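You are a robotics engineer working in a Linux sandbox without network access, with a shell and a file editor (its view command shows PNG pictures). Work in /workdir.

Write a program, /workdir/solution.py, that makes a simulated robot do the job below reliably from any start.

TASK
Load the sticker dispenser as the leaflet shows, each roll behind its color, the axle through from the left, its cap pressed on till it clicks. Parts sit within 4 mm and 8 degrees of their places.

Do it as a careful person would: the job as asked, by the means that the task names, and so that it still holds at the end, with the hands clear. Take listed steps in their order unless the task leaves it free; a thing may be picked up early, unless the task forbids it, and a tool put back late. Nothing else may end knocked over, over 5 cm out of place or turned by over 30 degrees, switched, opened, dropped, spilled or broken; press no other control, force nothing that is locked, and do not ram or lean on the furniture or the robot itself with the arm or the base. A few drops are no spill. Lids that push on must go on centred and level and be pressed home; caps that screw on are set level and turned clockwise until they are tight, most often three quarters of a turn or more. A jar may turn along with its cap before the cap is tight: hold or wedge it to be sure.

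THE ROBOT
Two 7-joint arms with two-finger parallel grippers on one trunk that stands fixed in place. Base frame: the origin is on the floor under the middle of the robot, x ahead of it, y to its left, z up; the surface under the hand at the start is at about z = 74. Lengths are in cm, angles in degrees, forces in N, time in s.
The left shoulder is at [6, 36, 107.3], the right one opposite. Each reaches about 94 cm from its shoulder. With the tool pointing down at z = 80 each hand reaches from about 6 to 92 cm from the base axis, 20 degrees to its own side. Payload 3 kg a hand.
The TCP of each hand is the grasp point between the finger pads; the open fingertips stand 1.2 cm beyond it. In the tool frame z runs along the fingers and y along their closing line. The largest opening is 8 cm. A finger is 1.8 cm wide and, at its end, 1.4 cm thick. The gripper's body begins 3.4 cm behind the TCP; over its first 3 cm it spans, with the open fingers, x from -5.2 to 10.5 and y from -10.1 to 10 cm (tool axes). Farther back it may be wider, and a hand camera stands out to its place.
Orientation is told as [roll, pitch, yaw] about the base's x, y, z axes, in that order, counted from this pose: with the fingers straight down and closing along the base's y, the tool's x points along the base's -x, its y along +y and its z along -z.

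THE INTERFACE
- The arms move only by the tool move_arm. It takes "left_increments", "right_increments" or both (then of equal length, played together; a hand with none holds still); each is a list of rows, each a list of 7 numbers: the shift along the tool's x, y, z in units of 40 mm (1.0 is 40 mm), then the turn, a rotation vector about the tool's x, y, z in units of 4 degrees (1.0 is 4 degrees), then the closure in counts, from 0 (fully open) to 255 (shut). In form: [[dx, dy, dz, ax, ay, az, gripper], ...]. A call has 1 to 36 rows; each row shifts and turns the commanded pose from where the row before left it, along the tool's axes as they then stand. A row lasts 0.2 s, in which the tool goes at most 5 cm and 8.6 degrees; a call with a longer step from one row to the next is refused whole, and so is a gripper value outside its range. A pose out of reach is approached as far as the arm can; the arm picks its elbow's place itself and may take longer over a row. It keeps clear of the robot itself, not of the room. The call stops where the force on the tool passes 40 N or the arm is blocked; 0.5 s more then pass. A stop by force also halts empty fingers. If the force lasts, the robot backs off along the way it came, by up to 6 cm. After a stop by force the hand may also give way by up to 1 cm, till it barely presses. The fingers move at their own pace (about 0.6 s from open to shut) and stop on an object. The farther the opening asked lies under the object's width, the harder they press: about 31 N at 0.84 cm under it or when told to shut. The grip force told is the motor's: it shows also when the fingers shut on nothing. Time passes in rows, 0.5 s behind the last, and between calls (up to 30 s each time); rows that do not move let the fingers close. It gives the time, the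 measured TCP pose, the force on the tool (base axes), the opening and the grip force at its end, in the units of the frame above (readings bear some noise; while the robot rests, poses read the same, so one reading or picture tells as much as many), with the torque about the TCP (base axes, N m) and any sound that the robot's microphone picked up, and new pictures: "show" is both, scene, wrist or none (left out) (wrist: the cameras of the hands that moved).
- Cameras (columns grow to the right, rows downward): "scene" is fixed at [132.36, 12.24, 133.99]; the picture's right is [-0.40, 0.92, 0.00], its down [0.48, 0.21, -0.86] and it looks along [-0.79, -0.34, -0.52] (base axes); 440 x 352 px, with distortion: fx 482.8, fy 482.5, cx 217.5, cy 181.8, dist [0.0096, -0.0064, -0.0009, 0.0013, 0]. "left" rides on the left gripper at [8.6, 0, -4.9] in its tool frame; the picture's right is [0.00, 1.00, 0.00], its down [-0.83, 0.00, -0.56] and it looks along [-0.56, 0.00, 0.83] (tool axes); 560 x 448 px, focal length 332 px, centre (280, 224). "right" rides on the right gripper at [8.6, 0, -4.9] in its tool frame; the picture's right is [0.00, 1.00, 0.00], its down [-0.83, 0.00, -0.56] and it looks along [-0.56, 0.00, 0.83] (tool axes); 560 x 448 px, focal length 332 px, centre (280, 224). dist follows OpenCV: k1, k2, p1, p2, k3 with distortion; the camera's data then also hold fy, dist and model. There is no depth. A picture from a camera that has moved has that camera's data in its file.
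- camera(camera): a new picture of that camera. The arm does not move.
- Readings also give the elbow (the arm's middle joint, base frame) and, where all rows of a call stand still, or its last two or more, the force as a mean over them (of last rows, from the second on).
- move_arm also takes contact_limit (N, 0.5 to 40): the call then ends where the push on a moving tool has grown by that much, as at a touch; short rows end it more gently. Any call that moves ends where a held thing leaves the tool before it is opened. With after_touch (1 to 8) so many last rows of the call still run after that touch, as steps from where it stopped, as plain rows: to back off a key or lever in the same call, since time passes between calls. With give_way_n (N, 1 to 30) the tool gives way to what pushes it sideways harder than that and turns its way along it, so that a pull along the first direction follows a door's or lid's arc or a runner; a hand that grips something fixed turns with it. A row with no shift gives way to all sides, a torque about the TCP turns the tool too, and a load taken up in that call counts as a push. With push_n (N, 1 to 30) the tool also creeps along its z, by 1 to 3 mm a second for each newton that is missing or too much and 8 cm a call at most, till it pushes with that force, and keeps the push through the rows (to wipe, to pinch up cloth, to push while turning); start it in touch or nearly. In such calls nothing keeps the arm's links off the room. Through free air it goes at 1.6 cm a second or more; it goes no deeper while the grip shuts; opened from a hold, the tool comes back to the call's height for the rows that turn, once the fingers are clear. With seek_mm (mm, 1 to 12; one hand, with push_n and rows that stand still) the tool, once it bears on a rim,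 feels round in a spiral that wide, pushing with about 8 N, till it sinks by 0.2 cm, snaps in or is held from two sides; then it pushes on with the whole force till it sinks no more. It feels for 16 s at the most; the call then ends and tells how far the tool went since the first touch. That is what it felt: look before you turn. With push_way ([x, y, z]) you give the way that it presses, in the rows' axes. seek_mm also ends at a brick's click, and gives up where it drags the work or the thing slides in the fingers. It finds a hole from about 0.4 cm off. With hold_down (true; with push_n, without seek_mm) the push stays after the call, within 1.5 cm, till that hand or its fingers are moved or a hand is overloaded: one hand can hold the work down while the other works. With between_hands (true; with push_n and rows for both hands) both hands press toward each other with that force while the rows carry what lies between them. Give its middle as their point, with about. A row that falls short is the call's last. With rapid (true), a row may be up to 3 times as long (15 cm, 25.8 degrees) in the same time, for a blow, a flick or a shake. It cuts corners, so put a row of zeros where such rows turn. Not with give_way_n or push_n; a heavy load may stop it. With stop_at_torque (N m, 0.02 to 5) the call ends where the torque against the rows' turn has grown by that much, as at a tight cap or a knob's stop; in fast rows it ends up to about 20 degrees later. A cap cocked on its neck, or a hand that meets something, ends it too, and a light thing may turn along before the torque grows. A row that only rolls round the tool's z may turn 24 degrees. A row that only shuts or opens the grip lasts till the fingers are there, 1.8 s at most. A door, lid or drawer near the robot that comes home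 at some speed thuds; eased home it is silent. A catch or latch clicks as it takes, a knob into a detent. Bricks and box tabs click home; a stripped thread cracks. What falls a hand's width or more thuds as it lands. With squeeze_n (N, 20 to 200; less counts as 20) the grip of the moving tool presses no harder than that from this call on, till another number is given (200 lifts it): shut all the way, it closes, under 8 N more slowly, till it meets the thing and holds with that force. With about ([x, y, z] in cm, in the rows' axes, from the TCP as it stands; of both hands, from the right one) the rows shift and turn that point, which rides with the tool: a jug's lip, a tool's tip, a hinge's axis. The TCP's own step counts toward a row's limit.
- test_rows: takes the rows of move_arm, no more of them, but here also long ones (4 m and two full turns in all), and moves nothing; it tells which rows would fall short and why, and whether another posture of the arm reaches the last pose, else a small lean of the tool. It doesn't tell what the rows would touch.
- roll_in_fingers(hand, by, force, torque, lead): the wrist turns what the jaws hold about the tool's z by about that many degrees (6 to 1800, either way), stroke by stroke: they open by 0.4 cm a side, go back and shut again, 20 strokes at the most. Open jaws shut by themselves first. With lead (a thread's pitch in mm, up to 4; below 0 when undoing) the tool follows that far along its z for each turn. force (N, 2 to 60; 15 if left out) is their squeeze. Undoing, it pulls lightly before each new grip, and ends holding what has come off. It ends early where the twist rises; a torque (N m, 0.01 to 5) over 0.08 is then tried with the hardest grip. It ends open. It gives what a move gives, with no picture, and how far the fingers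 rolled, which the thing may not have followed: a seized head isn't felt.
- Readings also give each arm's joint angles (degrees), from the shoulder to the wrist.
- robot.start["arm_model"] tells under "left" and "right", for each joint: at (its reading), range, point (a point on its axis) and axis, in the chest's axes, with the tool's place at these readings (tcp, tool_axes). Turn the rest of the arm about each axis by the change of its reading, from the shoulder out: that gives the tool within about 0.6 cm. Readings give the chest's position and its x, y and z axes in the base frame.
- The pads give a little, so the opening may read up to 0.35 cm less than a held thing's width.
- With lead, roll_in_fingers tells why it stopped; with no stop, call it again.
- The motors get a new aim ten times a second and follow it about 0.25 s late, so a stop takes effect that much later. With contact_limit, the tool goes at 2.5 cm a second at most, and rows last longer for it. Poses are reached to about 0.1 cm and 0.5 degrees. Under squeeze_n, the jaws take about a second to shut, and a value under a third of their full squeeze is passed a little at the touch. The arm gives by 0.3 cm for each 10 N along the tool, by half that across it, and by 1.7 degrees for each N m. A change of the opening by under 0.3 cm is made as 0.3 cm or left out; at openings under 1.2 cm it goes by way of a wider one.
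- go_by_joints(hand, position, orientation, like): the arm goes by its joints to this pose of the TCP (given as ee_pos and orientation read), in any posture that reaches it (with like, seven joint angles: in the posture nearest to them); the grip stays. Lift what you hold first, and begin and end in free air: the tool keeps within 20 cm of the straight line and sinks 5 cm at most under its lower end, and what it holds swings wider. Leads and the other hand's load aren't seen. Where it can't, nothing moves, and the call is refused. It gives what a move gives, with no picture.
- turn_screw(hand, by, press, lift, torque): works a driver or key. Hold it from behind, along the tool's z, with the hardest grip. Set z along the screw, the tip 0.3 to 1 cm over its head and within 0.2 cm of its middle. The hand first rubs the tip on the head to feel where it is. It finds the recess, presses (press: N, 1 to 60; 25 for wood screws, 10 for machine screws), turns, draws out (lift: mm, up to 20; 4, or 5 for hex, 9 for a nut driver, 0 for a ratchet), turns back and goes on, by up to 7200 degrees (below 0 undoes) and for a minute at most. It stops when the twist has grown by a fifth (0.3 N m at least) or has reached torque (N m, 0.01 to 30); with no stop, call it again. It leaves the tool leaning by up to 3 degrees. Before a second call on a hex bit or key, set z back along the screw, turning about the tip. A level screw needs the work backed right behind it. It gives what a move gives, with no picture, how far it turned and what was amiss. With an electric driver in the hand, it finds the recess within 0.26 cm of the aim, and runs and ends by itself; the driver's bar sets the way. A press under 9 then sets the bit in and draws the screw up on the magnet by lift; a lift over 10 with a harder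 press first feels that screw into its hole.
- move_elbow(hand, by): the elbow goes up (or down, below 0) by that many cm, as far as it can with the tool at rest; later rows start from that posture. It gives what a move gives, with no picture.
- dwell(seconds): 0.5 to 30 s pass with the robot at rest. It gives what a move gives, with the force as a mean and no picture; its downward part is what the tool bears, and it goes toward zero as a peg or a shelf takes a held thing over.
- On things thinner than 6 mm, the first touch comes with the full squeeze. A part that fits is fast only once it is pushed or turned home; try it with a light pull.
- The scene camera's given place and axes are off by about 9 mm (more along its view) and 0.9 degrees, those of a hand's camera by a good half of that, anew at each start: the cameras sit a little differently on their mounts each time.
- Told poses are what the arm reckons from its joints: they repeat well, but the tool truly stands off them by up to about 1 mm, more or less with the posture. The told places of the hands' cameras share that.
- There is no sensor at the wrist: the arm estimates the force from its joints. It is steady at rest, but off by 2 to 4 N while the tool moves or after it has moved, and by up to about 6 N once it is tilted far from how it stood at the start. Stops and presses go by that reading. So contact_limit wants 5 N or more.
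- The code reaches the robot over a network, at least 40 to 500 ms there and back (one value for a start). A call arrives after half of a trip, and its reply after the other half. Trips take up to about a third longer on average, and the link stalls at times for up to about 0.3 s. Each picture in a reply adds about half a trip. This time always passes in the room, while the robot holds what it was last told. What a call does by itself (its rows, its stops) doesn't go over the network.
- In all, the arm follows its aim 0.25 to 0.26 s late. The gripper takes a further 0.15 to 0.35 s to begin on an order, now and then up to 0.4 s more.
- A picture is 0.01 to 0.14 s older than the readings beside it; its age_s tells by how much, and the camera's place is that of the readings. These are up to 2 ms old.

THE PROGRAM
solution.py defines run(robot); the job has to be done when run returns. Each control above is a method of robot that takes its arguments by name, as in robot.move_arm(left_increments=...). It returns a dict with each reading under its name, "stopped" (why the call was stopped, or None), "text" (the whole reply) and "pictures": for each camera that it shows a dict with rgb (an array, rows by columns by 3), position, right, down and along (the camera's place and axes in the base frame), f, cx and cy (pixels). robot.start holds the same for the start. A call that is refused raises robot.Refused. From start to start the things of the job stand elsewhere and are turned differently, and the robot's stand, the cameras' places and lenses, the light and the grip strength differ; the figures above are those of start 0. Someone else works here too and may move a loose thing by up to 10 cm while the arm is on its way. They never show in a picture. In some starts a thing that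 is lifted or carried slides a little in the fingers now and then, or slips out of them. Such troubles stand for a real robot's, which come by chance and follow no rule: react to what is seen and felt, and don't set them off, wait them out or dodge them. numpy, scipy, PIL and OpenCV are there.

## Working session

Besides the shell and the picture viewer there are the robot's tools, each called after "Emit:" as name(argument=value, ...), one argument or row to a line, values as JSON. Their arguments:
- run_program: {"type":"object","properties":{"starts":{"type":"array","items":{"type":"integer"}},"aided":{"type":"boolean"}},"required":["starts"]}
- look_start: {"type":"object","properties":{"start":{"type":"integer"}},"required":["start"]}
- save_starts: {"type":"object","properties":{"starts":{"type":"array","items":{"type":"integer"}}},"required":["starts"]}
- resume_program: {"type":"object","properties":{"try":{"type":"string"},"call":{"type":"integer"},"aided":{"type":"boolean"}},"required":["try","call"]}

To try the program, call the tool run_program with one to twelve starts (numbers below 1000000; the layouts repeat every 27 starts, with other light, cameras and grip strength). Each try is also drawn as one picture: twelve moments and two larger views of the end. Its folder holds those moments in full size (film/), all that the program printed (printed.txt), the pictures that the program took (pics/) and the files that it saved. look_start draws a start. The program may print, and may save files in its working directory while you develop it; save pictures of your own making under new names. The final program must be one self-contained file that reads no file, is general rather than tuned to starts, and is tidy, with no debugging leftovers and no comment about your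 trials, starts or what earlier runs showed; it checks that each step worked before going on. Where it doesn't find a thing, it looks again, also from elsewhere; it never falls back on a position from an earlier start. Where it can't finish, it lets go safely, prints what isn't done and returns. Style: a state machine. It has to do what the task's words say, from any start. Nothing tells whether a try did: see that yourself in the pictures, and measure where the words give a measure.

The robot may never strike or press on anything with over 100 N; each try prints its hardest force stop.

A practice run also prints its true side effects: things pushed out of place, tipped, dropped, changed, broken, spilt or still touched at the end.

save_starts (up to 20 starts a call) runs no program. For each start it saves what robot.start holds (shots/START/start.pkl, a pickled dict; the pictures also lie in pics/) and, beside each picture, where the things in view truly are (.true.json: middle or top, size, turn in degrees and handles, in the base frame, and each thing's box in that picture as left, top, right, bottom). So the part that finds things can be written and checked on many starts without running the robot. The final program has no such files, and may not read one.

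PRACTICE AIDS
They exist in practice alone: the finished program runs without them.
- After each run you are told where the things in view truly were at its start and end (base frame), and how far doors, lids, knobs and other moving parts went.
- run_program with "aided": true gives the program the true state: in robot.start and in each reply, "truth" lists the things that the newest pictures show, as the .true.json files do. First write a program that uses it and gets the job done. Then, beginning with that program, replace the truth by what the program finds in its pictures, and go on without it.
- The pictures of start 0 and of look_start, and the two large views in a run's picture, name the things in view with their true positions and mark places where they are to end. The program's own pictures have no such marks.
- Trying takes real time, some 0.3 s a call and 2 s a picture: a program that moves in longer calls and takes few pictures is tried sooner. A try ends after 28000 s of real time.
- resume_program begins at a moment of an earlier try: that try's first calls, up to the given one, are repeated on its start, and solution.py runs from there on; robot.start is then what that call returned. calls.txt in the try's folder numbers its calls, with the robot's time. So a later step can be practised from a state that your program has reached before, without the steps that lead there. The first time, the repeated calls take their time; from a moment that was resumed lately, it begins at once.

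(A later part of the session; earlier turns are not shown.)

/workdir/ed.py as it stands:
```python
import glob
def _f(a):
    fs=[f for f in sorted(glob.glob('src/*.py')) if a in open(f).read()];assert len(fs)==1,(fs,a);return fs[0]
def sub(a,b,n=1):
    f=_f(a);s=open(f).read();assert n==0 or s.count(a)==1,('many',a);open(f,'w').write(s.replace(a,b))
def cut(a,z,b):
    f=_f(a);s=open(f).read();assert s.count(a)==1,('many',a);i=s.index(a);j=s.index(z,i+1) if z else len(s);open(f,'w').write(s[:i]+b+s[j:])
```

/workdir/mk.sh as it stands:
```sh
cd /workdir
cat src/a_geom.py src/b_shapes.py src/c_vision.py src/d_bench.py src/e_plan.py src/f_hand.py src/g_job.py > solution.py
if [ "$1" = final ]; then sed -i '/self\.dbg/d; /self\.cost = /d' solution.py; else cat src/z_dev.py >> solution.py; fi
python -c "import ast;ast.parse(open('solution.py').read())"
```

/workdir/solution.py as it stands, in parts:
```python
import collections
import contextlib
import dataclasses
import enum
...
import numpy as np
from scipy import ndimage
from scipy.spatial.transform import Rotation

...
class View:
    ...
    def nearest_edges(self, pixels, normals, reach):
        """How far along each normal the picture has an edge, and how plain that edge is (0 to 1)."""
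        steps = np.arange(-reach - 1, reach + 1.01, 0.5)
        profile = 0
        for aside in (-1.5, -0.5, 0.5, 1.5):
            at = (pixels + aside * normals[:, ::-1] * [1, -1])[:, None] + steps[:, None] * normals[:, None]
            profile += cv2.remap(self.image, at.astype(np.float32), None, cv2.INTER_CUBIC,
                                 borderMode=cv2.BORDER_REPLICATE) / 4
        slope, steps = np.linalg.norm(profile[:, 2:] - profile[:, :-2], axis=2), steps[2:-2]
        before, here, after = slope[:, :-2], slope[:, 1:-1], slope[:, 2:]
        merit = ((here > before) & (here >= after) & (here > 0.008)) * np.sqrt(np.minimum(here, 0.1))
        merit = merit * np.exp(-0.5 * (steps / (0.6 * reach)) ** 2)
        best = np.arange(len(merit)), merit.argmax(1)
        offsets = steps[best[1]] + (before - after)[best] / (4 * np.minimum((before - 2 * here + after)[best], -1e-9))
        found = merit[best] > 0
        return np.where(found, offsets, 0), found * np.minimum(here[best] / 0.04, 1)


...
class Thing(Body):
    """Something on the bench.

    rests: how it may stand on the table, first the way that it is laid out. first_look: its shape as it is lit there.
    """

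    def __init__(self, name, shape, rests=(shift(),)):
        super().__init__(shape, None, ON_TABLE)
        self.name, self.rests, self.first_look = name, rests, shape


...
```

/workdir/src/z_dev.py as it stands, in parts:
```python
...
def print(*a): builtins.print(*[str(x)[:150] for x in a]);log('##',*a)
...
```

Emit:
run_program(
  starts=[612,613,614,615,616,617,618,619,620,621,622,623],
  aided=false,
)

```text
start 612: the program ran to its end; ended at 491 s after 288 calls; force stops 0; side effects: none; picture: runs/048_start612/film.png
truly, at the start (base frame, cm): dispenser frame middle [69.1, -12.5, 77.0], turned -143.0 degrees; green sticker roll middle [40.8, -10.5, 77.7], turned -30.0 degrees; yellow sticker roll middle [52.7, -9.4, 77.7], turned -30.0 degrees; red sticker roll middle [46.8, -10.0, 77.7], turned -29.0 degrees; spacer plate middle [85.1, 1.5, 78.3], turned -175.0 degrees; spacer plate middle [80.7, 1.1, 78.3], turned -175.0 degrees; dispenser axle middle [67.9, 0.6, 76.3], turned -85.0 degrees; guide bar middle [67.9, 12.2, 74.7], turned -102.0 degrees; axle cap middle [50.9, 2.4, 75.0], turned 99.0 degrees; leaflet middle [68.2, -33.6, 87.3], turned -176.0 degrees
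truly, at the end (base frame, cm): dispenser frame middle [42.0, 4.7, 77.0], turned 95.0 degrees; green sticker roll middle [40.9, 0.6, 78.3], turned 5.0 degrees; yellow sticker roll middle [40.6, 4.5, 78.3], turned -175.0 degrees; red sticker roll middle [40.3, 8.6, 78.4], turned 5.0 degrees; spacer plate middle [40.4, 6.6, 78.9], turned 95.0 degrees; spacer plate middle [40.7, 2.6, 78.9], turned 95.0 degrees; dispenser axle middle [40.6, 4.4, 78.3], turned -175.0 degrees; guide bar middle [45.3, 5.0, 77.3], turned -85.0 degrees; axle cap middle [40.0, 11.7, 78.3], turned 5.0 degrees
The dispenser is loaded.

start 613: the simulator could not run this start; take another

start 614: the program ran to its end; ended at 487 s after 296 calls; force stops 0; side effects: none; picture: runs/048_start614/film.png
truly, at the start (base frame, cm): dispenser frame middle [55.5, -28.2, 77.0], turned 31.0 degrees; green sticker roll middle [29.2, -24.0, 77.7], turned -35.0 degrees; yellow sticker roll middle [41.2, -24.1, 77.7], turned -35.0 degrees; red sticker roll middle [35.2, -24.0, 77.7], turned -34.0 degrees; spacer plate middle [74.5, -16.2, 78.3], turned 180.0 degrees; spacer plate middle [70.0, -16.2, 78.3], turned 180.0 degrees; dispenser axle middle [57.2, -15.5, 76.3], turned -90.0 degrees; guide bar middle [62.7, -4.4, 74.7], turned 37.0 degrees; axle cap middle [53.4, -8.9, 75.0], turned -57.0 degrees; leaflet middle [56.9, -50.1, 87.3], turned 177.0 degrees
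truly, at the end (base frame, cm): dispenser frame middle [43.1, -10.2, 77.0], turned -90.0 degrees; green sticker roll middle [44.5, -6.3, 78.4], turned 0.0 degrees; yellow sticker roll middle [44.5, -10.3, 78.3], turned 0.0 degrees; red sticker roll middle [44.5, -14.2, 78.4], turned 0.0 degrees; spacer plate middle [44.5, -12.2, 78.9], turned 90.0 degrees; spacer plate middle [44.5, -8.2, 78.9], turned 90.0 degrees; dispenser axle middle [44.5, -10.1, 78.3], turned 0.0 degrees; guide bar middle [39.7, -10.2, 77.3], turned 90.0 degrees; axle cap middle [44.5, -17.3, 78.3], turned 0.0 degrees
The dispenser is loaded.

start 615: the program ran to its end; ended at 498 s after 320 calls; force stops 0; side effects: none; picture: runs/048_start615/film.png
truly, at the start (base frame, cm): dispenser frame middle [58.3, -20.4, 77.0], turned 75.0 degrees; green sticker roll middle [32.9, -14.5, 77.7], turned -37.0 degrees; yellow sticker roll middle [44.8, -15.0, 77.7], turned -38.0 degrees; red sticker roll middle [38.8, -14.7, 77.7], turned -36.0 degrees; spacer plate middle [78.4, -8.5, 78.3], turned 177.0 degrees; spacer plate middle [73.9, -8.3, 78.3], turned 177.0 degrees; dispenser axle middle [61.2, -7.2, 76.3], turned -93.0 degrees; guide bar middle [41.8, 2.4, 74.7], turned 87.0 degrees; axle cap middle [49.0, -1.1, 75.0], turned 101.0 degrees; leaflet middle [62.0, -41.7, 87.3], turned 177.0 degrees
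truly, at the end (base frame, cm): dispenser frame middle [56.8, -20.5, 77.0], turned -25.0 degrees; green sticker roll middle [53.6, -17.4, 78.4], turned 65.0 degrees; yellow sticker roll middle [57.4, -19.2, 78.4], turned 65.0 degrees; red sticker roll middle [60.9, -20.8, 78.4], turned 65.0 degrees; spacer plate middle [59.3, -20.0, 78.9], turned 155.0 degrees; spacer plate middle [55.6, -18.4, 78.9], turned 155.0 degrees; dispenser axle middle [57.3, -19.1, 78.3], turned 65.0 degrees; guide bar middle [55.4, -23.5, 77.3], turned -26.0 degrees; axle cap middle [63.9, -22.3, 78.3], turned -115.0 degrees
Setback in GRASP: the guide bar is not in the fingers
The dispenser is loaded.

start 616: the program ran to its end; ended at 503 s after 307 calls; force stops 0; side effects: none; picture: runs/048_start616/film.png
truly, at the start (base frame, cm): dispenser frame middle [60.9, -24.8, 77.0], turned 93.0 degrees; green sticker roll middle [35.3, -22.7, 77.7], turned -30.0 degrees; yellow sticker roll middle [47.2, -21.6, 77.7], turned -30.0 degrees; red sticker roll middle [41.3, -22.2, 77.7], turned -29.0 degrees; spacer plate middle [79.6, -10.7, 78.3], turned -175.0 degrees; spacer plate middle [75.2, -11.1, 78.3], turned -175.0 degrees; dispenser axle middle [62.4, -11.6, 76.3], turned -85.0 degrees; guide bar middle [62.8, -2.3, 74.7], turned 22.0 degrees; axle cap middle [46.5, -5.6, 75.0], turned 124.0 degrees; leaflet middle [58.4, -45.4, 87.3], turned -175.0 degrees
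truly, at the end (base frame, cm): dispenser frame middle [37.1, -7.1, 77.0], turned -85.0 degrees; green sticker roll middle [38.1, -2.8, 78.4], turned 5.0 degrees; yellow sticker roll middle [38.5, -7.1, 78.3], turned 5.0 degrees; red sticker roll middle [38.8, -11.0, 78.3], turned -175.0 degrees; spacer plate middle [38.7, -9.0, 78.9], turned 94.0 degrees; spacer plate middle [38.3, -5.0, 78.9], turned -85.0 degrees; dispenser axle middle [38.5, -6.8, 78.3], turned 5.0 degrees; guide bar middle [33.7, -7.4, 77.3], turned -85.0 degrees; axle cap middle [39.1, -14.1, 78.3], turned -175.0 degrees
The dispenser is loaded.

start 617: the program ran to its end; ended at 510 s after 297 calls; force stops 0; side effects: none; picture: runs/048_start617/film.png
truly, at the start (base frame, cm): dispenser frame middle [62.9, -20.4, 77.0], turned -153.0 degrees; green sticker roll middle [33.2, -15.9, 77.7], turned -34.0 degrees; yellow sticker roll middle [45.2, -15.6, 77.7], turned -34.0 degrees; red sticker roll middle [39.2, -15.8, 77.7], turned -33.0 degrees; spacer plate middle [78.3, -7.0, 78.3], turned -179.0 degrees; spacer plate middle [73.8, -7.1, 78.3], turned -179.0 degrees; dispenser axle middle [61.0, -6.7, 76.3], turned -89.0 degrees; guide bar middle [56.6, 2.0, 74.7], turned -165.0 degrees; axle cap middle [46.1, -5.4, 75.0], turned 140.0 degrees; leaflet middle [64.1, -39.9, 87.3], turned -179.0 degrees
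truly, at the end (base frame, cm): dispenser frame middle [58.7, -19.2, 77.0], turned -26.0 degrees; green sticker roll middle [55.7, -16.2, 78.3], turned 64.0 degrees; yellow sticker roll middle [59.3, -17.9, 78.4], turned 64.0 degrees; red sticker roll middle [63.0, -19.7, 78.3], turned 64.0 degrees; spacer plate middle [61.1, -18.8, 78.9], turned -26.0 degrees; spacer plate middle [57.5, -17.0, 78.9], turned -26.0 degrees; dispenser axle middle [59.1, -17.9, 78.3], turned 64.0 degrees; guide bar middle [57.2, -22.2, 77.3], turned -26.0 degrees; axle cap middle [65.7, -21.1, 78.3], turned -116.0 degrees
The dispenser is loaded.

start 618: the program ran to its end; ended at 485 s after 301 calls; force stops 0; side effects: none; picture: runs/048_start618/film.png
truly, at the start (base frame, cm): dispenser frame middle [56.1, -27.6, 77.0], turned 87.0 degrees; green sticker roll middle [27.7, -21.3, 77.7], turned -37.0 degrees; yellow sticker roll middle [39.7, -21.8, 77.7], turned -37.0 degrees; red sticker roll middle [33.7, -21.6, 77.7], turned -36.0 degrees; spacer plate middle [73.2, -15.2, 78.3], turned 178.0 degrees; spacer plate middle [68.7, -15.0, 78.3], turned 178.0 degrees; dispenser axle middle [56.0, -13.9, 76.3], turned -92.0 degrees; guide bar middle [54.6, -6.5, 74.7], turned -147.0 degrees; axle cap middle [36.9, -10.7, 75.0], turned -50.0 degrees; leaflet middle [47.8, -48.7, 87.3], turned -180.0 degrees
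truly, at the end (base frame, cm): dispenser frame middle [52.0, -26.0, 77.0], turned -15.0 degrees; green sticker roll middle [48.6, -23.6, 78.3], turned 75.0 degrees; yellow sticker roll middle [52.5, -24.7, 78.4], turned 75.0 degrees; red sticker roll middle [56.4, -25.7, 78.4], turned 75.0 degrees; spacer plate middle [54.4, -25.1, 78.9], turned 165.0 degrees; spacer plate middle [50.5, -24.1, 78.9], turned 165.0 degrees; dispenser axle middle [52.3, -24.6, 78.3], turned 75.0 degrees; guide bar middle [51.1, -29.3, 77.3], turned 165.0 degrees; axle cap middle [59.3, -26.5, 78.3], turned 75.0 degrees
The dispenser is loaded.

start 619: the program ran to its end; ended at 600 s after 320 calls; force stops 0; side effects: none; picture: runs/048_start619/film.png
truly, at the start (base frame, cm): dispenser frame middle [63.2, -20.6, 77.0], turned -162.0 degrees; green sticker roll middle [36.4, -15.3, 77.7], turned -38.0 degrees; yellow sticker roll middle [48.4, -15.9, 77.7], turned -38.0 degrees; red sticker roll middle [42.4, -15.6, 77.7], turned -37.0 degrees; spacer plate middle [82.0, -9.8, 78.3], turned 177.0 degrees; spacer plate middle [77.5, -9.5, 78.3], turned 177.0 degrees; dispenser axle middle [64.8, -8.2, 76.3], turned -93.0 degrees; guide bar middle [72.7, 3.8, 74.7], turned -30.0 degrees; axle cap middle [57.8, -1.9, 75.0], turned -97.0 degrees; leaflet middle [52.1, -41.4, 87.3], turned 175.0 degrees
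truly, at the end (base frame, cm): dispenser frame middle [49.0, 0.7, 77.0], turned 85.0 degrees; green sticker roll middle [47.3, -3.0, 78.3], turned -5.0 degrees; yellow sticker roll middle [47.6, 0.9, 78.3], turned 175.0 degrees; red sticker roll middle [47.9, 4.7, 78.3], turned 175.0 degrees; spacer plate middle [47.8, 2.8, 78.9], turned 85.0 degrees; spacer plate middle [47.4, -1.2, 78.9], turned -95.0 degrees; dispenser axle middle [47.6, 0.6, 78.3], turned 175.0 degrees; guide bar middle [52.3, 0.4, 77.3], turned -95.0 degrees; axle cap middle [48.2, 7.9, 78.3], turned 175.0 degrees
Setback in APPROACH: the frame is not where it should be
The dispenser is loaded.

start 620: the program ran to its end; ended at 662 s after 341 calls; force stops 0; side effects: none; picture: runs/048_start620/film.png
truly, at the start (base frame, cm): dispenser frame middle [81.8, 5.7, 77.0], turned -16.0 degrees; green sticker roll middle [77.3, -22.4, 77.7], turned 53.0 degrees; yellow sticker roll middle [77.8, -10.4, 77.7], turned 53.0 degrees; red sticker roll middle [77.5, -16.4, 77.7], turned 54.0 degrees; spacer plate middle [71.0, 23.1, 78.3], turned -92.0 degrees; spacer plate middle [70.8, 18.6, 78.3], turned -92.0 degrees; dispenser axle middle [69.8, 5.9, 76.3], turned -2.0 degrees; guide bar middle [61.2, -13.4, 74.7], turned -77.0 degrees; axle cap middle [68.5, -14.1, 75.0], turned -125.0 degrees; cherry lip balm middle [58.2, 49.4, 80.6], turned -92.0 degrees; cherry lip balm middle [64.2, 49.2, 80.6], turned -92.0 degrees; apricot lip balm middle [70.2, 48.9, 80.6], turned -92.0 degrees; apricot lip balm middle [76.2, 48.7, 80.6], turned -92.0 degrees
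truly, at the end (base frame, cm): dispenser frame middle [60.7, 2.9, 77.0], turned -91.0 degrees; green sticker roll middle [62.1, 6.9, 78.3], turned 179.0 degrees; yellow sticker roll middle [62.1, 3.0, 78.3], turned -1.0 degrees; red sticker roll middle [62.0, -1.2, 78.3], turned 179.0 degrees; spacer plate middle [62.1, 0.9, 78.9], turned -91.0 degrees; spacer plate middle [62.1, 4.9, 78.9], turned -91.0 degrees; dispenser axle middle [62.1, 3.0, 78.3], turned -1.0 degrees; guide bar middle [57.2, 2.9, 77.3], turned -91.0 degrees; axle cap middle [62.0, -4.3, 78.3], turned 179.0 degrees
Setback in APPROACH: the frame is not where it should be
The dispenser is loaded.

start 621: the program ran to its end; ended at 655 s after 377 calls; force stops 0; side effects: none; picture: runs/048_start621/film.png
truly, at the start (base frame, cm): dispenser frame middle [57.0, -26.4, 77.0], turned 179.0 degrees; green sticker roll middle [32.0, -19.5, 77.7], turned -41.0 degrees; yellow sticker roll middle [44.0, -20.7, 77.7], turned -41.0 degrees; red sticker roll middle [38.0, -20.1, 77.7], turned -40.0 degrees; spacer plate middle [77.9, -16.1, 78.3], turned 174.0 degrees; spacer plate middle [73.4, -15.6, 78.3], turned 174.0 degrees; dispenser axle middle [60.7, -13.7, 76.3], turned -96.0 degrees; guide bar middle [88.0, -30.3, 74.7], turned 149.0 degrees; axle cap middle [55.7, -3.2, 75.0], turned 83.0 degrees; leaflet middle [47.8, -45.4, 87.3], turned 178.0 degrees
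truly, at the end (base frame, cm): dispenser frame middle [46.0, -5.2, 77.0], turned 90.0 degrees; green sticker roll middle [44.6, -9.2, 78.4], turned 0.0 degrees; yellow sticker roll middle [44.6, -5.2, 78.3], turned -180.0 degrees; red sticker roll middle [44.6, -1.1, 78.3], turned -180.0 degrees; spacer plate middle [44.6, -3.2, 78.9], turned 90.0 degrees; spacer plate middle [44.7, -7.2, 78.9], turned 90.0 degrees; dispenser axle middle [44.6, -5.3, 78.3], turned -180.0 degrees; guide bar middle [49.4, -5.2, 77.3], turned 90.0 degrees; axle cap middle [44.6, 2.0, 78.3], turned 0.0 degrees
Setback in GRASP: stopped in row 4 (left hand): the held thing left the tool; the commanded pose is now the measured one
Setback in CARRY: stopped (right hand): the held thing left the tool; the commanded pose is now the measured one
Setback in GRASP: the cap is not in the fingers
The dispenser is loaded.

start 622: the program ran to its end; ended at 556 s after 286 calls; force stops 0; side effects: none; picture: runs/048_start622/film.png
truly, at the start (base frame, cm): dispenser frame middle [61.1, -15.2, 77.0], turned -8.0 degrees; green sticker roll middle [35.4, -14.5, 77.7], turned -29.0 degrees; yellow sticker roll middle [47.3, -13.2, 77.7], turned -29.0 degrees; red sticker roll middle [41.3, -13.8, 77.7], turned -27.0 degrees; spacer plate middle [79.5, -1.6, 78.3], turned -174.0 degrees; spacer plate middle [75.0, -2.1, 78.3], turned -174.0 degrees; dispenser axle middle [62.2, -2.9, 76.3], turned -84.0 degrees; guide bar middle [80.1, 8.7, 74.7], turned 161.0 degrees; axle cap middle [50.1, -2.5, 75.0], turned 68.0 degrees; leaflet middle [70.0, -37.5, 87.3], turned -172.0 degrees; cherry lip balm middle [103.6, 14.9, 80.6], turned -174.0 degrees; cherry lip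 balm middle [104.2, 8.9, 80.6], turned -174.0 degrees
truly, at the end (base frame, cm): dispenser frame middle [60.4, -17.2, 77.0], turned -15.0 degrees; green sticker roll middle [56.8, -14.8, 78.3], turned 75.0 degrees; yellow sticker roll middle [60.7, -15.9, 78.3], turned -105.0 degrees; red sticker roll middle [64.7, -16.9, 78.3], turned 75.0 degrees; spacer plate middle [62.7, -16.4, 78.9], turned 165.0 degrees; spacer plate middle [58.8, -15.3, 78.9], turned 165.0 degrees; dispenser axle middle [60.6, -15.8, 78.3], turned 75.0 degrees; guide bar middle [59.5, -20.5, 77.3], turned 165.0 degrees; axle cap middle [67.6, -17.7, 78.3], turned -105.0 degrees
The dispenser is loaded.

start 623: the program ran to its end; ended at 589 s after 341 calls; force stops 0; side effects: none; picture: runs/048_start623/film.png
truly, at the start (base frame, cm): dispenser frame middle [60.1, -23.1, 77.0], turned -7.0 degrees; green sticker roll middle [28.4, -16.7, 77.7], turned -39.0 degrees; yellow sticker roll middle [40.4, -17.5, 77.7], turned -39.0 degrees; red sticker roll middle [34.4, -17.1, 77.7], turned -38.0 degrees; spacer plate middle [74.1, -11.9, 78.3], turned 176.0 degrees; spacer plate middle [69.7, -11.6, 78.3], turned 176.0 degrees; dispenser axle middle [56.9, -10.1, 76.3], turned -94.0 degrees; guide bar middle [62.8, -1.5, 74.7], turned 45.0 degrees; axle cap middle [47.9, -1.4, 75.0], turned 12.0 degrees; leaflet middle [55.8, -41.2, 87.3], turned 174.0 degrees
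truly, at the end (base frame, cm): dispenser frame middle [53.4, -20.7, 77.0], turned -20.0 degrees; green sticker roll middle [50.2, -18.0, 78.3], turned 70.0 degrees; yellow sticker roll middle [53.9, -19.4, 78.3], turned 70.0 degrees; red sticker roll middle [57.6, -20.8, 78.3], turned 70.0 degrees; spacer plate middle [55.8, -20.1, 78.9], turned 160.0 degrees; spacer plate middle [52.0, -18.7, 78.9], turned 160.0 degrees; dispenser axle middle [53.7, -19.3, 78.3], turned 70.0 degrees; guide bar middle [52.2, -23.9, 77.3], turned 160.0 degrees; axle cap middle [60.5, -21.9, 78.3], turned 70.0 degrees
Setback in INSERT: stopped in row 14 (right hand): the held thing left the tool; the commanded pose is now the measured one
Setback in GRASP: stopped in row 6 (right hand): the held thing left the tool; the commanded pose is now the measured one
The dispenser is loaded.
```

```bash
cd /workdir && ls -d runs/*start613 runs/*start505 2>&1; ls runs/048_start613 runs/042_start505 2>&1 | head -20; for d in runs/*; do n=${d##*start}; [ $((n%27)) = 19 ] && echo -n "$d($(ls $d | wc -l)) "; done; echo; ls runs/048_start615/pics | grep png | tail -14 | tr '\n' ' '; echo; ls runs/048_start619/pics | grep png | head -16 | tr '\n' ' '; python - <<'E'
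import cv2,numpy as np,glob
im=[]
for s in (619,620):
    f=sorted(glob.glob(f'runs/048_start{s}/film/*.png'))
    im.append(np.hstack([cv2.putText(cv2.resize(cv2.imread(k),(440,352)),f'{s} '+k.split('/')[-1],(5,18),0,.6,(0,0,255),2) for k in f[:4]]))
cv2.imwrite('v/a.png',np.vstack(im))
E
```

```text
ls: cannot access 'runs/*start613': No such file or directory
ls: cannot access 'runs/*start505': No such file or directory
ls: cannot access 'runs/048_start613': No such file or directory
ls: cannot access 'runs/042_start505': No such file or directory
runs/013_start100(5) runs/021_start100(6) runs/025_start154(49) runs/036_start424(43) runs/040_start451(83) runs/044_start532(48) 
229_left.png 247_left.png 253_right.png 266_right.png 296_right.png 299_right.png 314_right.png 317_right.png 320_right.png 327_left.png 332_right.png 344_right.png 351_right.png 356_right.png 
000_left.png 000_right.png 000_scene.png 008_right.png 012_right.png 016_right.png 022_left.png 025_left.png 029_left.png 036_right.png 041_right.png 045_right.png 048_right.png 056_left.png 063_right.png 081_right.png 
```

View /workdir/v/a.png

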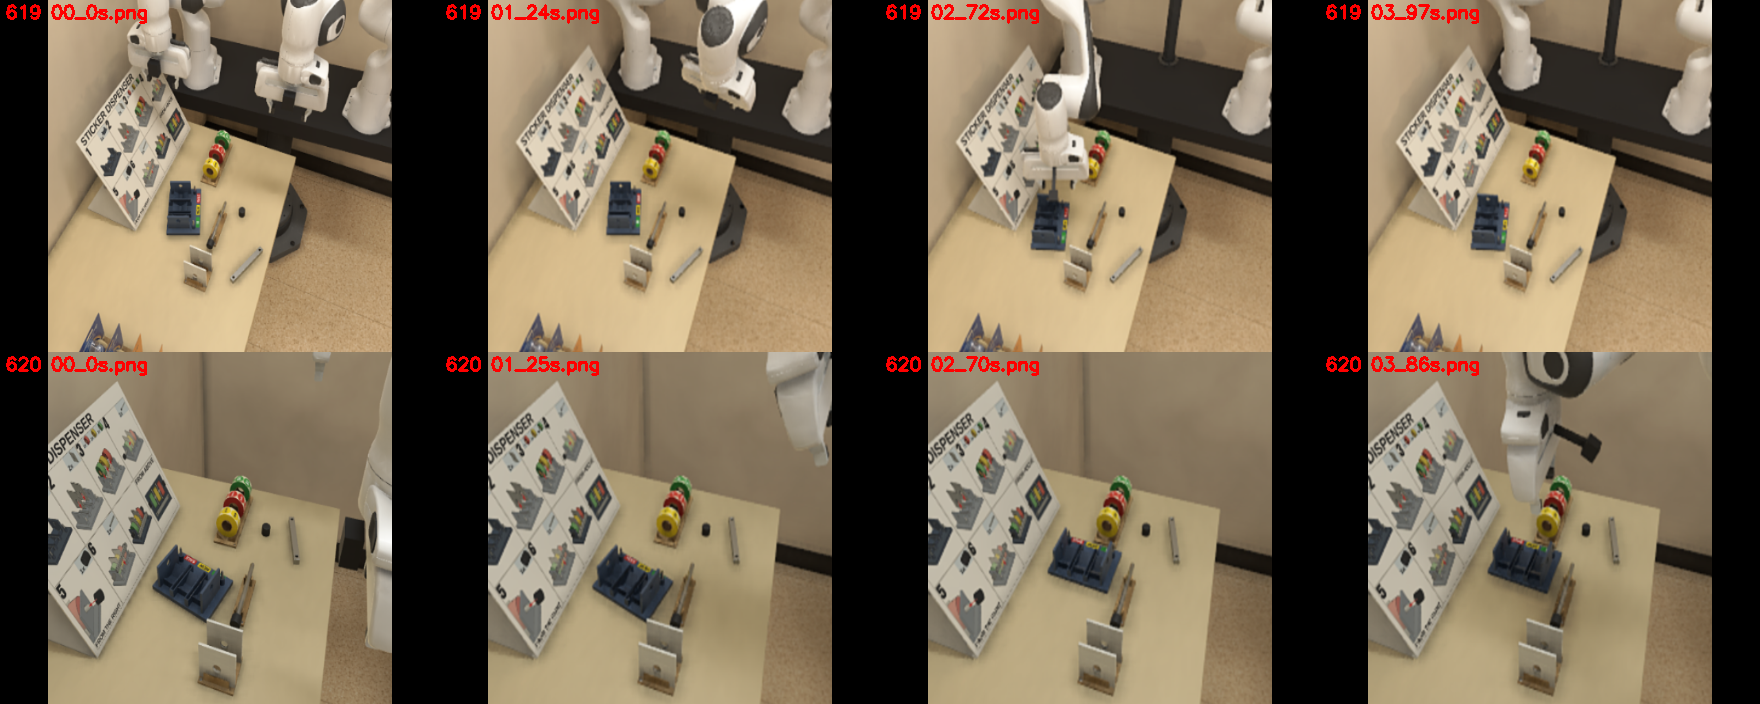

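Emit:
look_start(
  start=613,
)

```text
start 613: the simulator could not run this start; take another
```

```bash
cd /workdir && cp solution.py old/solution_048.py && cat > q.py <<'E'
from ed import *
sub('''from scipy import ndimage
''','')
sub('''import collections
import contextlib
''','''"""Loads the sticker dispenser in the leaflet's order: spacer plates, rolls, axle, cap, guide bar.

The things are found by fitting their shapes to the pictures of the hands' cameras (Shape, View, Bench). The frame
is first set where both arms can work on it, for one hand takes the thrust while the other threads the axle and
presses on the cap (Planner, Hand). Job, at the end of this file, is the state machine.
"""

import collections
import contextlib
''')
sub('''        self.name, self.rests, self.first_look = name, rests, shape
''','''        self.name, self.rests, self.first_look, self.mark = name, rests, shape, 0.0
''')
sub('''first_look: its shape as it is lit there.
''','''first_look: its shape as it is lit there.
    mark: how plainly the last pictures showed it.
''')
cut('''        steps = np.arange(-reach - 1, reach + 1.01, 0.5)''','''        found = merit[best] > 0''','''        ticks = np.arange(-reach - 1, reach + 1.01, 0.5)
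        profile = 0
        for aside in (-1.5, -0.5, 0.5, 1.5):
            at = (pixels + aside * normals[:, ::-1] * [1, -1])[:, None] + ticks[:, None] * normals[:, None]
            profile += cv2.remap(self.image, at.astype(np.float32), None, cv2.INTER_CUBIC,
                                 borderMode=cv2.BORDER_REPLICATE) / 4
        slope, ticks = np.linalg.norm(profile[:, 2:] - profile[:, :-2], axis=2), ticks[2:-2]
        before, here, after = slope[:, :-2], slope[:, 1:-1], slope[:, 2:]
        merit = ((here > before) & (here >= after) & (here > 0.008)) * np.sqrt(np.minimum(here, 0.1))
        merit = merit * np.exp(-0.5 * (ticks / (0.6 * reach)) ** 2)
        best = np.arange(len(merit)), merit.argmax(1)
        offsets = ticks[best[1]] + (before - after)[best] / (4 * np.minimum((before - 2 * here + after)[best], -1e-9))
''')
E
python q.py; sh mk.sh final; diff old/solution_048.py solution.py; awk 'length>120' solution.py | wc -l; python -c "import solution; print('imports')"; md5sum solution.py
```

```text
0a1,7
> """Loads the sticker dispenser in the leaflet's order: spacer plates, rolls, axle, cap, guide bar.
> 
> The things are found by fitting their shapes to the pictures of the hands' cameras (Shape, View, Bench). The frame
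> is first set where both arms can work on it, for one hand takes the thrust while the other threads the axle and
> presses on the cap (Planner, Hand). Job, at the end of this file, is the state machine.
> """
> 
11d17
< from scipy import ndimage
539c545
<         steps = np.arange(-reach - 1, reach + 1.01, 0.5)
---
>         ticks = np.arange(-reach - 1, reach + 1.01, 0.5)
542c548
<             at = (pixels + aside * normals[:, ::-1] * [1, -1])[:, None] + steps[:, None] * normals[:, None]
---
>             at = (pixels + aside * normals[:, ::-1] * [1, -1])[:, None] + ticks[:, None] * normals[:, None]
545c551
<         slope, steps = np.linalg.norm(profile[:, 2:] - profile[:, :-2], axis=2), steps[2:-2]
---
>         slope, ticks = np.linalg.norm(profile[:, 2:] - profile[:, :-2], axis=2), ticks[2:-2]
548c554
<         merit = merit * np.exp(-0.5 * (steps / (0.6 * reach)) ** 2)
---
>         merit = merit * np.exp(-0.5 * (ticks / (0.6 * reach)) ** 2)
550c556
<         offsets = steps[best[1]] + (before - after)[best] / (4 * np.minimum((before - 2 * here + after)[best], -1e-9))
---
>         offsets = ticks[best[1]] + (before - after)[best] / (4 * np.minimum((before - 2 * here + after)[best], -1e-9))
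743a750
>     mark: how plainly the last pictures showed it.
748c755
<         self.name, self.rests, self.first_look = name, rests, shape
---
>         self.name, self.rests, self.first_look, self.mark = name, rests, shape, 0.0
0
imports
a36ce4bb6b3fd871c1d9a83d34e08ce7  solution.py
```

Emit:
run_program(
  starts=[624,625,626,627,628,629,630,631,632,633,634,640],
  aided=false,
)

```text
start 624: the program ran to its end; ended at 533 s after 300 calls; force stops 0; side effects: none; picture: runs/050_start624/film.png
truly, at the start (base frame, cm): dispenser frame middle [63.8, -25.5, 77.0], turned -168.0 degrees; green sticker roll middle [30.8, -18.8, 77.7], turned -38.0 degrees; yellow sticker roll middle [42.8, -19.5, 77.7], turned -39.0 degrees; red sticker roll middle [36.8, -19.1, 77.7], turned -37.0 degrees; spacer plate middle [76.4, -13.6, 78.3], turned 176.0 degrees; spacer plate middle [72.0, -13.3, 78.3], turned 176.0 degrees; dispenser axle middle [59.2, -11.9, 76.3], turned -94.0 degrees; guide bar middle [65.0, -0.4, 74.7], turned 153.0 degrees; axle cap middle [39.4, -12.6, 75.0], turned 100.0 degrees; leaflet middle [55.7, -46.6, 87.3], turned 177.0 degrees
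truly, at the end (base frame, cm): dispenser frame middle [56.8, -24.5, 77.0], turned -46.0 degrees; green sticker roll middle [55.0, -20.7, 78.3], turned -136.0 degrees; yellow sticker roll middle [57.8, -23.5, 78.3], turned 44.0 degrees; red sticker roll middle [60.5, -26.3, 78.3], turned 44.0 degrees; spacer plate middle [59.2, -24.9, 78.9], turned 134.0 degrees; spacer plate middle [56.4, -22.1, 78.9], turned -46.0 degrees; dispenser axle middle [57.7, -23.4, 78.3], turned 44.0 degrees; guide bar middle [54.4, -26.9, 77.3], turned -46.0 degrees; axle cap middle [62.8, -28.6, 78.3], turned -135.0 degrees
The dispenser is loaded.

start 625: the program ran to its end; ended at 462 s after 301 calls; force stops 0; side effects: none; picture: runs/050_start625/film.png
truly, at the start (base frame, cm): dispenser frame middle [55.5, -35.4, 77.0], turned -19.0 degrees; green sticker roll middle [32.1, -25.9, 77.7], turned -41.0 degrees; yellow sticker roll middle [44.0, -27.3, 77.7], turned -42.0 degrees; red sticker roll middle [38.0, -26.6, 77.7], turned -40.0 degrees; spacer plate middle [77.9, -23.2, 78.3], turned 173.0 degrees; spacer plate middle [73.5, -22.7, 78.3], turned 173.0 degrees; dispenser axle middle [60.8, -20.6, 76.3], turned -97.0 degrees; guide bar middle [76.1, -39.8, 74.7], turned -14.0 degrees; axle cap middle [55.2, -10.9, 75.0], turned 111.0 degrees; leaflet middle [51.2, -54.1, 87.3], turned 175.0 degrees
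truly, at the end (base frame, cm): dispenser frame middle [46.0, -11.9, 77.0], turned 105.0 degrees; green sticker roll middle [45.7, -16.3, 78.3], turned -165.0 degrees; yellow sticker roll middle [44.6, -12.2, 78.4], turned 15.0 degrees; red sticker roll middle [43.6, -8.6, 78.4], turned -165.0 degrees; spacer plate middle [44.1, -10.3, 78.9], turned 105.0 degrees; spacer plate middle [45.1, -14.2, 78.9], turned 105.0 degrees; dispenser axle middle [44.7, -12.4, 78.3], turned -165.0 degrees; guide bar middle [49.3, -11.0, 77.3], turned -75.0 degrees; axle cap middle [42.8, -5.4, 78.3], turned 15.0 degrees
The dispenser is loaded.

start 626: the program ran to its end; ended at 464 s after 286 calls; force stops 0; side effects: none; picture: runs/050_start626/film.png
truly, at the start (base frame, cm): dispenser frame middle [62.1, -21.3, 77.0], turned -113.0 degrees; green sticker roll middle [38.9, -15.6, 77.7], turned -38.0 degrees; yellow sticker roll middle [50.9, -16.4, 77.7], turned -38.0 degrees; red sticker roll middle [44.9, -16.0, 77.7], turned -37.0 degrees; spacer plate middle [84.5, -10.4, 78.3], turned 177.0 degrees; spacer plate middle [80.1, -10.1, 78.3], turned 177.0 degrees; dispenser axle middle [67.3, -8.7, 76.3], turned -93.0 degrees; guide bar middle [60.3, 1.3, 74.7], turned -128.0 degrees; axle cap middle [53.2, -7.7, 75.0], turned 167.0 degrees; leaflet middle [68.5, -45.2, 87.3], turned 176.0 degrees
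truly, at the end (base frame, cm): dispenser frame middle [45.1, 1.4, 77.0], turned 85.0 degrees; green sticker roll middle [43.4, -2.2, 78.4], turned -5.0 degrees; yellow sticker roll middle [43.7, 1.5, 78.4], turned 175.0 degrees; red sticker roll middle [44.1, 5.6, 78.3], turned 175.0 degrees; spacer plate middle [43.9, 3.6, 78.9], turned 84.0 degrees; spacer plate middle [43.5, -0.4, 78.9], turned 85.0 degrees; dispenser axle middle [43.7, 1.4, 78.3], turned 175.0 degrees; guide bar middle [48.5, 1.1, 77.3], turned -95.0 degrees; axle cap middle [44.4, 8.7, 78.3], turned -5.0 degrees
The dispenser is loaded.

start 627: the program ran to its end; ended at 596 s after 335 calls; force stops 0; side effects: none; picture: runs/050_start627/film.png
truly, at the start (base frame, cm): dispenser frame middle [63.1, -24.6, 77.0], turned 26.0 degrees; green sticker roll middle [32.5, -22.4, 77.7], turned -29.0 degrees; yellow sticker roll middle [44.5, -21.3, 77.7], turned -30.0 degrees; red sticker roll middle [38.5, -21.8, 77.7], turned -28.0 degrees; spacer plate middle [76.8, -10.2, 78.3], turned -175.0 degrees; spacer plate middle [72.3, -10.6, 78.3], turned -175.0 degrees; dispenser axle middle [59.5, -11.2, 76.3], turned -85.0 degrees; guide bar middle [66.4, 1.5, 74.7], turned 6.0 degrees; axle cap middle [52.2, -0.7, 75.0], turned 92.0 degrees; leaflet middle [62.6, -45.9, 87.3], turned -177.0 degrees
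truly, at the end (base frame, cm): dispenser frame middle [43.5, -7.0, 77.0], turned -85.0 degrees; green sticker roll middle [44.5, -2.7, 78.3], turned -175.0 degrees; yellow sticker roll middle [44.9, -7.0, 78.3], turned 5.0 degrees; red sticker roll middle [45.3, -10.8, 78.4], turned 5.0 degrees; spacer plate middle [45.0, -8.8, 78.9], turned -85.0 degrees; spacer plate middle [44.7, -4.8, 78.9], turned -85.0 degrees; dispenser axle middle [44.9, -6.7, 78.3], turned 5.0 degrees; guide bar middle [40.2, -7.3, 77.3], turned 95.0 degrees; axle cap middle [45.5, -13.9, 78.3], turned -175.0 degrees
Setback in INSERT: stopped in row 7 (right hand): the held thing left the tool; the commanded pose is now the measured one
Setback in GRASP: the right hand met something on its way
The dispenser is loaded.

start 628: the program ran to its end; ended at 497 s after 311 calls; force stops 0; side effects: none; picture: runs/050_start628/film.png
truly, at the start (base frame, cm): dispenser frame middle [55.1, -23.3, 77.0], turned 175.0 degrees; green sticker roll middle [29.9, -17.8, 77.7], turned -38.0 degrees; yellow sticker roll middle [41.9, -18.5, 77.7], turned -39.0 degrees; red sticker roll middle [35.9, -18.1, 77.7], turned -37.0 degrees; spacer plate middle [75.6, -12.6, 78.3], turned 176.0 degrees; spacer plate middle [71.1, -12.3, 78.3], turned 176.0 degrees; dispenser axle middle [58.4, -10.9, 76.3], turned -94.0 degrees; guide bar middle [49.1, -1.6, 74.7], turned -40.0 degrees; axle cap middle [46.7, -9.2, 75.0], turned 62.0 degrees; leaflet middle [46.8, -42.9, 87.3], turned 169.0 degrees
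truly, at the end (base frame, cm): dispenser frame middle [54.1, -24.1, 77.0], turned -20.0 degrees; green sticker roll middle [50.7, -21.4, 78.3], turned 70.0 degrees; yellow sticker roll middle [54.5, -22.8, 78.4], turned 70.0 degrees; red sticker roll middle [58.3, -24.2, 78.4], turned -110.0 degrees; spacer plate middle [56.5, -23.5, 78.9], turned 160.0 degrees; spacer plate middle [52.7, -22.1, 78.9], turned -20.0 degrees; dispenser axle middle [54.4, -22.8, 78.3], turned 70.0 degrees; guide bar middle [53.0, -27.3, 77.3], turned -20.0 degrees; axle cap middle [61.3, -25.2, 78.3], turned -110.0 degrees
Setback in VERIFY: the green roll is not to be seen in its place
The dispenser is loaded.

start 629: the program ran to its end; ended at 536 s after 357 calls; force stops 0; side effects: none; picture: runs/050_start629/film.png
truly, at the start (base frame, cm): dispenser frame middle [56.7, -16.8, 77.0], turned -92.0 degrees; green sticker roll middle [32.2, -15.5, 77.7], turned -31.0 degrees; yellow sticker roll middle [44.2, -14.6, 77.7], turned -31.0 degrees; red sticker roll middle [38.2, -15.0, 77.7], turned -29.0 degrees; spacer plate middle [76.7, -4.2, 78.3], turned -176.0 degrees; spacer plate middle [72.3, -4.5, 78.3], turned -176.0 degrees; dispenser axle middle [59.4, -4.8, 76.3], turned -86.0 degrees; guide bar middle [48.8, 4.0, 74.7], turned 172.0 degrees; axle cap middle [36.0, -2.1, 75.0], turned -59.0 degrees; leaflet middle [61.7, -39.5, 87.3], turned -178.0 degrees
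truly, at the end (base frame, cm): dispenser frame middle [58.4, -19.2, 77.0], turned -15.0 degrees; green sticker roll middle [54.8, -16.8, 78.3], turned -105.0 degrees; yellow sticker roll middle [58.9, -17.9, 78.3], turned 75.0 degrees; red sticker roll middle [62.6, -18.9, 78.3], turned -105.0 degrees; spacer plate middle [60.7, -18.4, 78.9], turned 165.0 degrees; spacer plate middle [56.8, -17.3, 78.9], turned 165.0 degrees; dispenser axle middle [58.6, -17.8, 78.3], turned 75.0 degrees; guide bar middle [57.5, -22.4, 77.3], turned 165.0 degrees; axle cap middle [65.7, -19.8, 78.3], turned 75.0 degrees
Setback in INSERT: the left plate does not go in
The dispenser is loaded.

start 630: the program ran to its end; ended at 568 s after 349 calls; force stops 0; side effects: none; picture: runs/050_start630/film.png
truly, at the start (base frame, cm): dispenser frame middle [75.2, -26.0, 77.0], turned -92.0 degrees; green sticker roll middle [33.3, -21.4, 77.7], turned -34.0 degrees; yellow sticker roll middle [45.3, -21.1, 77.7], turned -34.0 degrees; red sticker roll middle [39.3, -21.2, 77.7], turned -33.0 degrees; spacer plate middle [78.4, -12.5, 78.3], turned -179.0 degrees; spacer plate middle [73.9, -12.6, 78.3], turned -179.0 degrees; dispenser axle middle [61.1, -12.2, 76.3], turned -89.0 degrees; guide bar middle [87.1, -8.5, 74.7], turned -19.0 degrees; axle cap middle [46.4, -12.7, 75.0], turned -44.0 degrees; leaflet middle [64.8, -46.9, 87.3], turned -179.0 degrees
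truly, at the end (base frame, cm): dispenser frame middle [38.0, -6.3, 77.0], turned -95.0 degrees; green sticker roll middle [39.7, -2.4, 78.3], turned -5.0 degrees; yellow sticker roll middle [39.4, -6.5, 78.3], turned 175.0 degrees; red sticker roll middle [39.0, -10.5, 78.4], turned -5.0 degrees; spacer plate middle [39.2, -8.4, 78.9], turned -95.0 degrees; spacer plate middle [39.6, -4.4, 78.9], turned -95.0 degrees; dispenser axle middle [39.4, -6.3, 78.3], turned -5.0 degrees; guide bar middle [34.6, -6.1, 77.3], turned -96.0 degrees; axle cap middle [38.8, -13.6, 78.3], turned -5.0 degrees
Setback in GRASP: stopped in row 5 (right hand): the held thing left the tool; the commanded pose is now the measured one
Setback in GRASP: stopped in row 5 (left hand): the held thing left the tool; the commanded pose is now the measured one
The dispenser is loaded.

start 631: the program ran to its end; ended at 545 s after 331 calls; force stops 0; side effects: none; picture: runs/050_start631/film.png
truly, at the start (base frame, cm): dispenser frame middle [65.1, -11.0, 77.0], turned 101.0 degrees; green sticker roll middle [33.6, -11.2, 77.7], turned -30.0 degrees; yellow sticker roll middle [45.6, -10.2, 77.7], turned -30.0 degrees; red sticker roll middle [39.6, -10.7, 77.7], turned -29.0 degrees; spacer plate middle [78.0, 0.8, 78.3], turned -175.0 degrees; spacer plate middle [73.5, 0.4, 78.3], turned -175.0 degrees; dispenser axle middle [60.7, -0.2, 76.3], turned -85.0 degrees; guide bar middle [46.2, 9.4, 74.7], turned -40.0 degrees; axle cap middle [39.0, 1.3, 75.0], turned 88.0 degrees; leaflet middle [62.8, -33.1, 87.3], turned -173.0 degrees
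truly, at the end (base frame, cm): dispenser frame middle [59.8, -12.4, 77.0], turned -15.0 degrees; green sticker roll middle [56.2, -10.0, 78.3], turned 75.0 degrees; yellow sticker roll middle [60.2, -11.0, 78.3], turned 75.0 degrees; red sticker roll middle [64.0, -12.1, 78.3], turned -105.0 degrees; spacer plate middle [62.0, -11.5, 78.9], turned -15.0 degrees; spacer plate middle [58.2, -10.5, 78.9], turned -15.0 degrees; dispenser axle middle [60.0, -11.0, 78.3], turned 75.0 degrees; guide bar middle [58.9, -15.6, 77.3], turned -15.0 degrees; axle cap middle [67.0, -12.9, 78.3], turned -105.0 degrees
The dispenser is loaded.

start 632: the program crashed; ended at 279 s after 159 calls; force stops 0; side effects: none; picture: runs/050_start632/film.png
truly, at the start (base frame, cm): dispenser frame middle [70.8, -18.8, 77.0], turned 4.0 degrees; green sticker roll middle [41.7, -13.0, 77.7], turned -34.0 degrees; yellow sticker roll middle [53.7, -12.7, 77.7], turned -34.0 degrees; red sticker roll middle [47.7, -12.9, 77.7], turned -33.0 degrees; spacer plate middle [86.7, -4.0, 78.3], turned -179.0 degrees; spacer plate middle [82.2, -4.1, 78.3], turned -179.0 degrees; dispenser axle middle [69.4, -3.8, 76.3], turned -89.0 degrees; guide bar middle [43.6, -1.7, 74.7], turned -176.0 degrees; axle cap middle [63.9, 4.9, 75.0], turned 70.0 degrees; leaflet middle [65.5, -38.8, 87.3], turned 179.0 degrees
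truly, at the end (base frame, cm): dispenser frame middle [68.0, -15.8, 77.0], turned -50.0 degrees; green sticker roll middle [41.7, -13.0, 77.7], turned -34.0 degrees; yellow sticker roll middle [53.7, -12.7, 77.7], turned -34.0 degrees; red sticker roll middle [47.7, -12.9, 77.7], turned -33.0 degrees; spacer plate middle [83.4, -21.3, 74.2], turned -19.0 degrees; spacer plate middle [67.8, -13.4, 78.9], turned 130.0 degrees; dispenser axle middle [69.4, -3.8, 76.3], turned -89.0 degrees; guide bar middle [43.6, -1.7, 74.7], turned -176.0 degrees; axle cap middle [63.9, 4.9, 75.0], turned 70.0 degrees; leaflet middle [65.5, -38.9, 87.3], turned 179.0 degrees; blueberry lip balm middle [112.8, -19.7, 80.6], turned -179.0 degrees; blueberry lip balm middle [112.7, -13.7, 80.6], turned -179.0 degrees; apricot lip balm middle [112.6, -7.7, 80.6], turned -179.0 degrees; apricot lip balm middle [112.4, -1.7, 80.6], turned -179.0 degrees
Setback in CARRY: stopped (right hand): the held thing left the tool; the commanded pose is now the measured one
Setback in CARRY: stopped (right hand): the held thing left the tool; the commanded pose is now the measured one
Traceback (most recent call last):
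  File "solution.py", line 2025, in run
    Job(robot).run()
    ~~~~~~~~~~~~~~^^
  File "solution.py", line 1615, in run
    state = getattr(self, state.name.lower())()
  File "solution.py", line 1771, in plan
    self.choice, self.setbacks = planner.turning(part), self.setbacks + 1
                                 ~~~~~~~~~~~~~~~^^^^^^
  File "solution.py", line 1369, in turning
    return placing and self.laying_down(part, placing, sequels)
                       ~~~~~~~~~~~~~~~~^^^^^^^^^^^^^^^^^^^^^^^^
  File "solution.py", line 1339, in laying_down
    return self.choose(part, placing, sites, costs + then)
           ~~~~~~~~~~~^^^^^^^^^^^^^^^^^^^^^^^^^^^^^^^^^^^^
  File "solution.py", line 1249, in choose
    k = costs.argmin()
ValueError: attempt to get argmin of an empty sequence

start 633: the program ran to its end; ended at 490 s after 300 calls; force stops 0; side effects: none; picture: runs/050_start633/film.png
truly, at the start (base frame, cm): dispenser frame middle [78.5, -20.3, 77.0], turned -13.0 degrees; green sticker roll middle [37.6, -16.7, 77.7], turned -32.0 degrees; yellow sticker roll middle [49.6, -16.1, 77.7], turned -32.0 degrees; red sticker roll middle [43.6, -16.4, 77.7], turned -31.0 degrees; spacer plate middle [82.3, -6.4, 78.3], turned -177.0 degrees; spacer plate middle [77.9, -6.6, 78.3], turned -177.0 degrees; dispenser axle middle [65.0, -6.7, 76.3], turned -87.0 degrees; guide bar middle [56.7, 3.2, 74.7], turned 72.0 degrees; axle cap middle [58.8, -17.5, 75.0], turned -151.0 degrees; leaflet middle [64.8, -41.0, 87.3], turned -177.0 degrees
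truly, at the end (base frame, cm): dispenser frame middle [45.5, -1.6, 77.0], turned -90.0 degrees; green sticker roll middle [46.9, 2.6, 78.4], turned 0.0 degrees; yellow sticker roll middle [46.9, -1.7, 78.3], turned -180.0 degrees; red sticker roll middle [46.9, -5.6, 78.3], turned 0.0 degrees; spacer plate middle [46.9, -3.6, 78.9], turned -90.0 degrees; spacer plate middle [46.9, 0.4, 78.9], turned -90.0 degrees; dispenser axle middle [46.9, -1.5, 78.3], turned 0.0 degrees; guide bar middle [42.2, -1.6, 77.3], turned 90.0 degrees; axle cap middle [46.9, -8.7, 78.3], turned -180.0 degrees
The dispenser is loaded.

start 634: the program ran to its end; ended at 777 s after 479 calls; force stops 0; side effects: none; picture: runs/050_start634/film.png
truly, at the start (base frame, cm): dispenser frame middle [59.0, -15.1, 77.0], turned -2.0 degrees; green sticker roll middle [28.9, -13.5, 77.7], turned -33.0 degrees; yellow sticker roll middle [40.9, -13.1, 77.7], turned -33.0 degrees; red sticker roll middle [34.9, -13.3, 77.7], turned -32.0 degrees; spacer plate middle [73.8, -3.9, 78.3], turned -178.0 degrees; spacer plate middle [69.4, -4.0, 78.3], turned -178.0 degrees; dispenser axle middle [56.5, -3.9, 76.3], turned -88.0 degrees; guide bar middle [69.6, 6.2, 74.7], turned -160.0 degrees; axle cap middle [49.2, 6.2, 75.0], turned -59.0 degrees; leaflet middle [62.3, -38.5, 87.3], turned -178.0 degrees
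truly, at the end (base frame, cm): dispenser frame middle [58.5, -18.7, 77.0], turned -15.0 degrees; green sticker roll middle [55.1, -16.3, 78.3], turned -105.0 degrees; yellow sticker roll middle [58.8, -17.3, 78.4], turned 75.0 degrees; red sticker roll middle [62.7, -18.4, 78.3], turned -105.0 degrees; spacer plate middle [60.8, -17.9, 78.9], turned -15.0 degrees; spacer plate middle [56.9, -16.9, 78.9], turned -15.0 degrees; dispenser axle middle [58.7, -17.3, 78.3], turned 75.0 degrees; guide bar middle [57.6, -21.9, 77.3], turned 165.0 degrees; axle cap middle [65.7, -19.2, 78.3], turned 75.0 degrees
Setback in GRASP: the right hand met something on its way
Setback in INSERT: the left plate does not go in
Setback in GRASP: stopped in row 5 (right hand): the held thing left the tool; the commanded pose is now the measured one
Setback in GRASP: stopped in row 4 (left hand): the held thing left the tool; the commanded pose is now the measured one
Setback in INSERT: the right plate does not go in
The dispenser is loaded.

start 640: the program ran to its end; ended at 541 s after 291 calls; force stops 0; side effects: none; picture: runs/050_start640/film.png
truly, at the start (base frame, cm): dispenser frame middle [67.0, -19.6, 77.0], turned -7.0 degrees; green sticker roll middle [27.7, -15.2, 77.7], turned -37.0 degrees; yellow sticker roll middle [39.6, -15.6, 77.7], turned -37.0 degrees; red sticker roll middle [33.6, -15.4, 77.7], turned -36.0 degrees; spacer plate middle [73.1, -8.7, 78.3], turned 178.0 degrees; spacer plate middle [68.6, -8.6, 78.3], turned 178.0 degrees; dispenser axle middle [55.9, -7.5, 76.3], turned -92.0 degrees; guide bar middle [57.2, 5.5, 74.7], turned 16.0 degrees; axle cap middle [50.6, -21.4, 75.0], turned 166.0 degrees; leaflet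 middle [60.1, -37.6, 87.3], turned 175.0 degrees
truly, at the end (base frame, cm): dispenser frame middle [43.0, -2.5, 77.0], turned -90.0 degrees; green sticker roll middle [44.4, 1.7, 78.3], turned 180.0 degrees; yellow sticker roll middle [44.4, -2.6, 78.3], turned 0.0 degrees; red sticker roll middle [44.4, -6.5, 78.3], turned 180.0 degrees; spacer plate middle [44.5, -4.4, 78.9], turned 90.0 degrees; spacer plate middle [44.4, -0.5, 78.9], turned -90.0 degrees; dispenser axle middle [44.4, -2.3, 78.3], turned 0.0 degrees; guide bar middle [39.6, -2.5, 77.3], turned -90.0 degrees; axle cap middle [44.4, -9.6, 78.3], turned 180.0 degrees
The dispenser is loaded.
```

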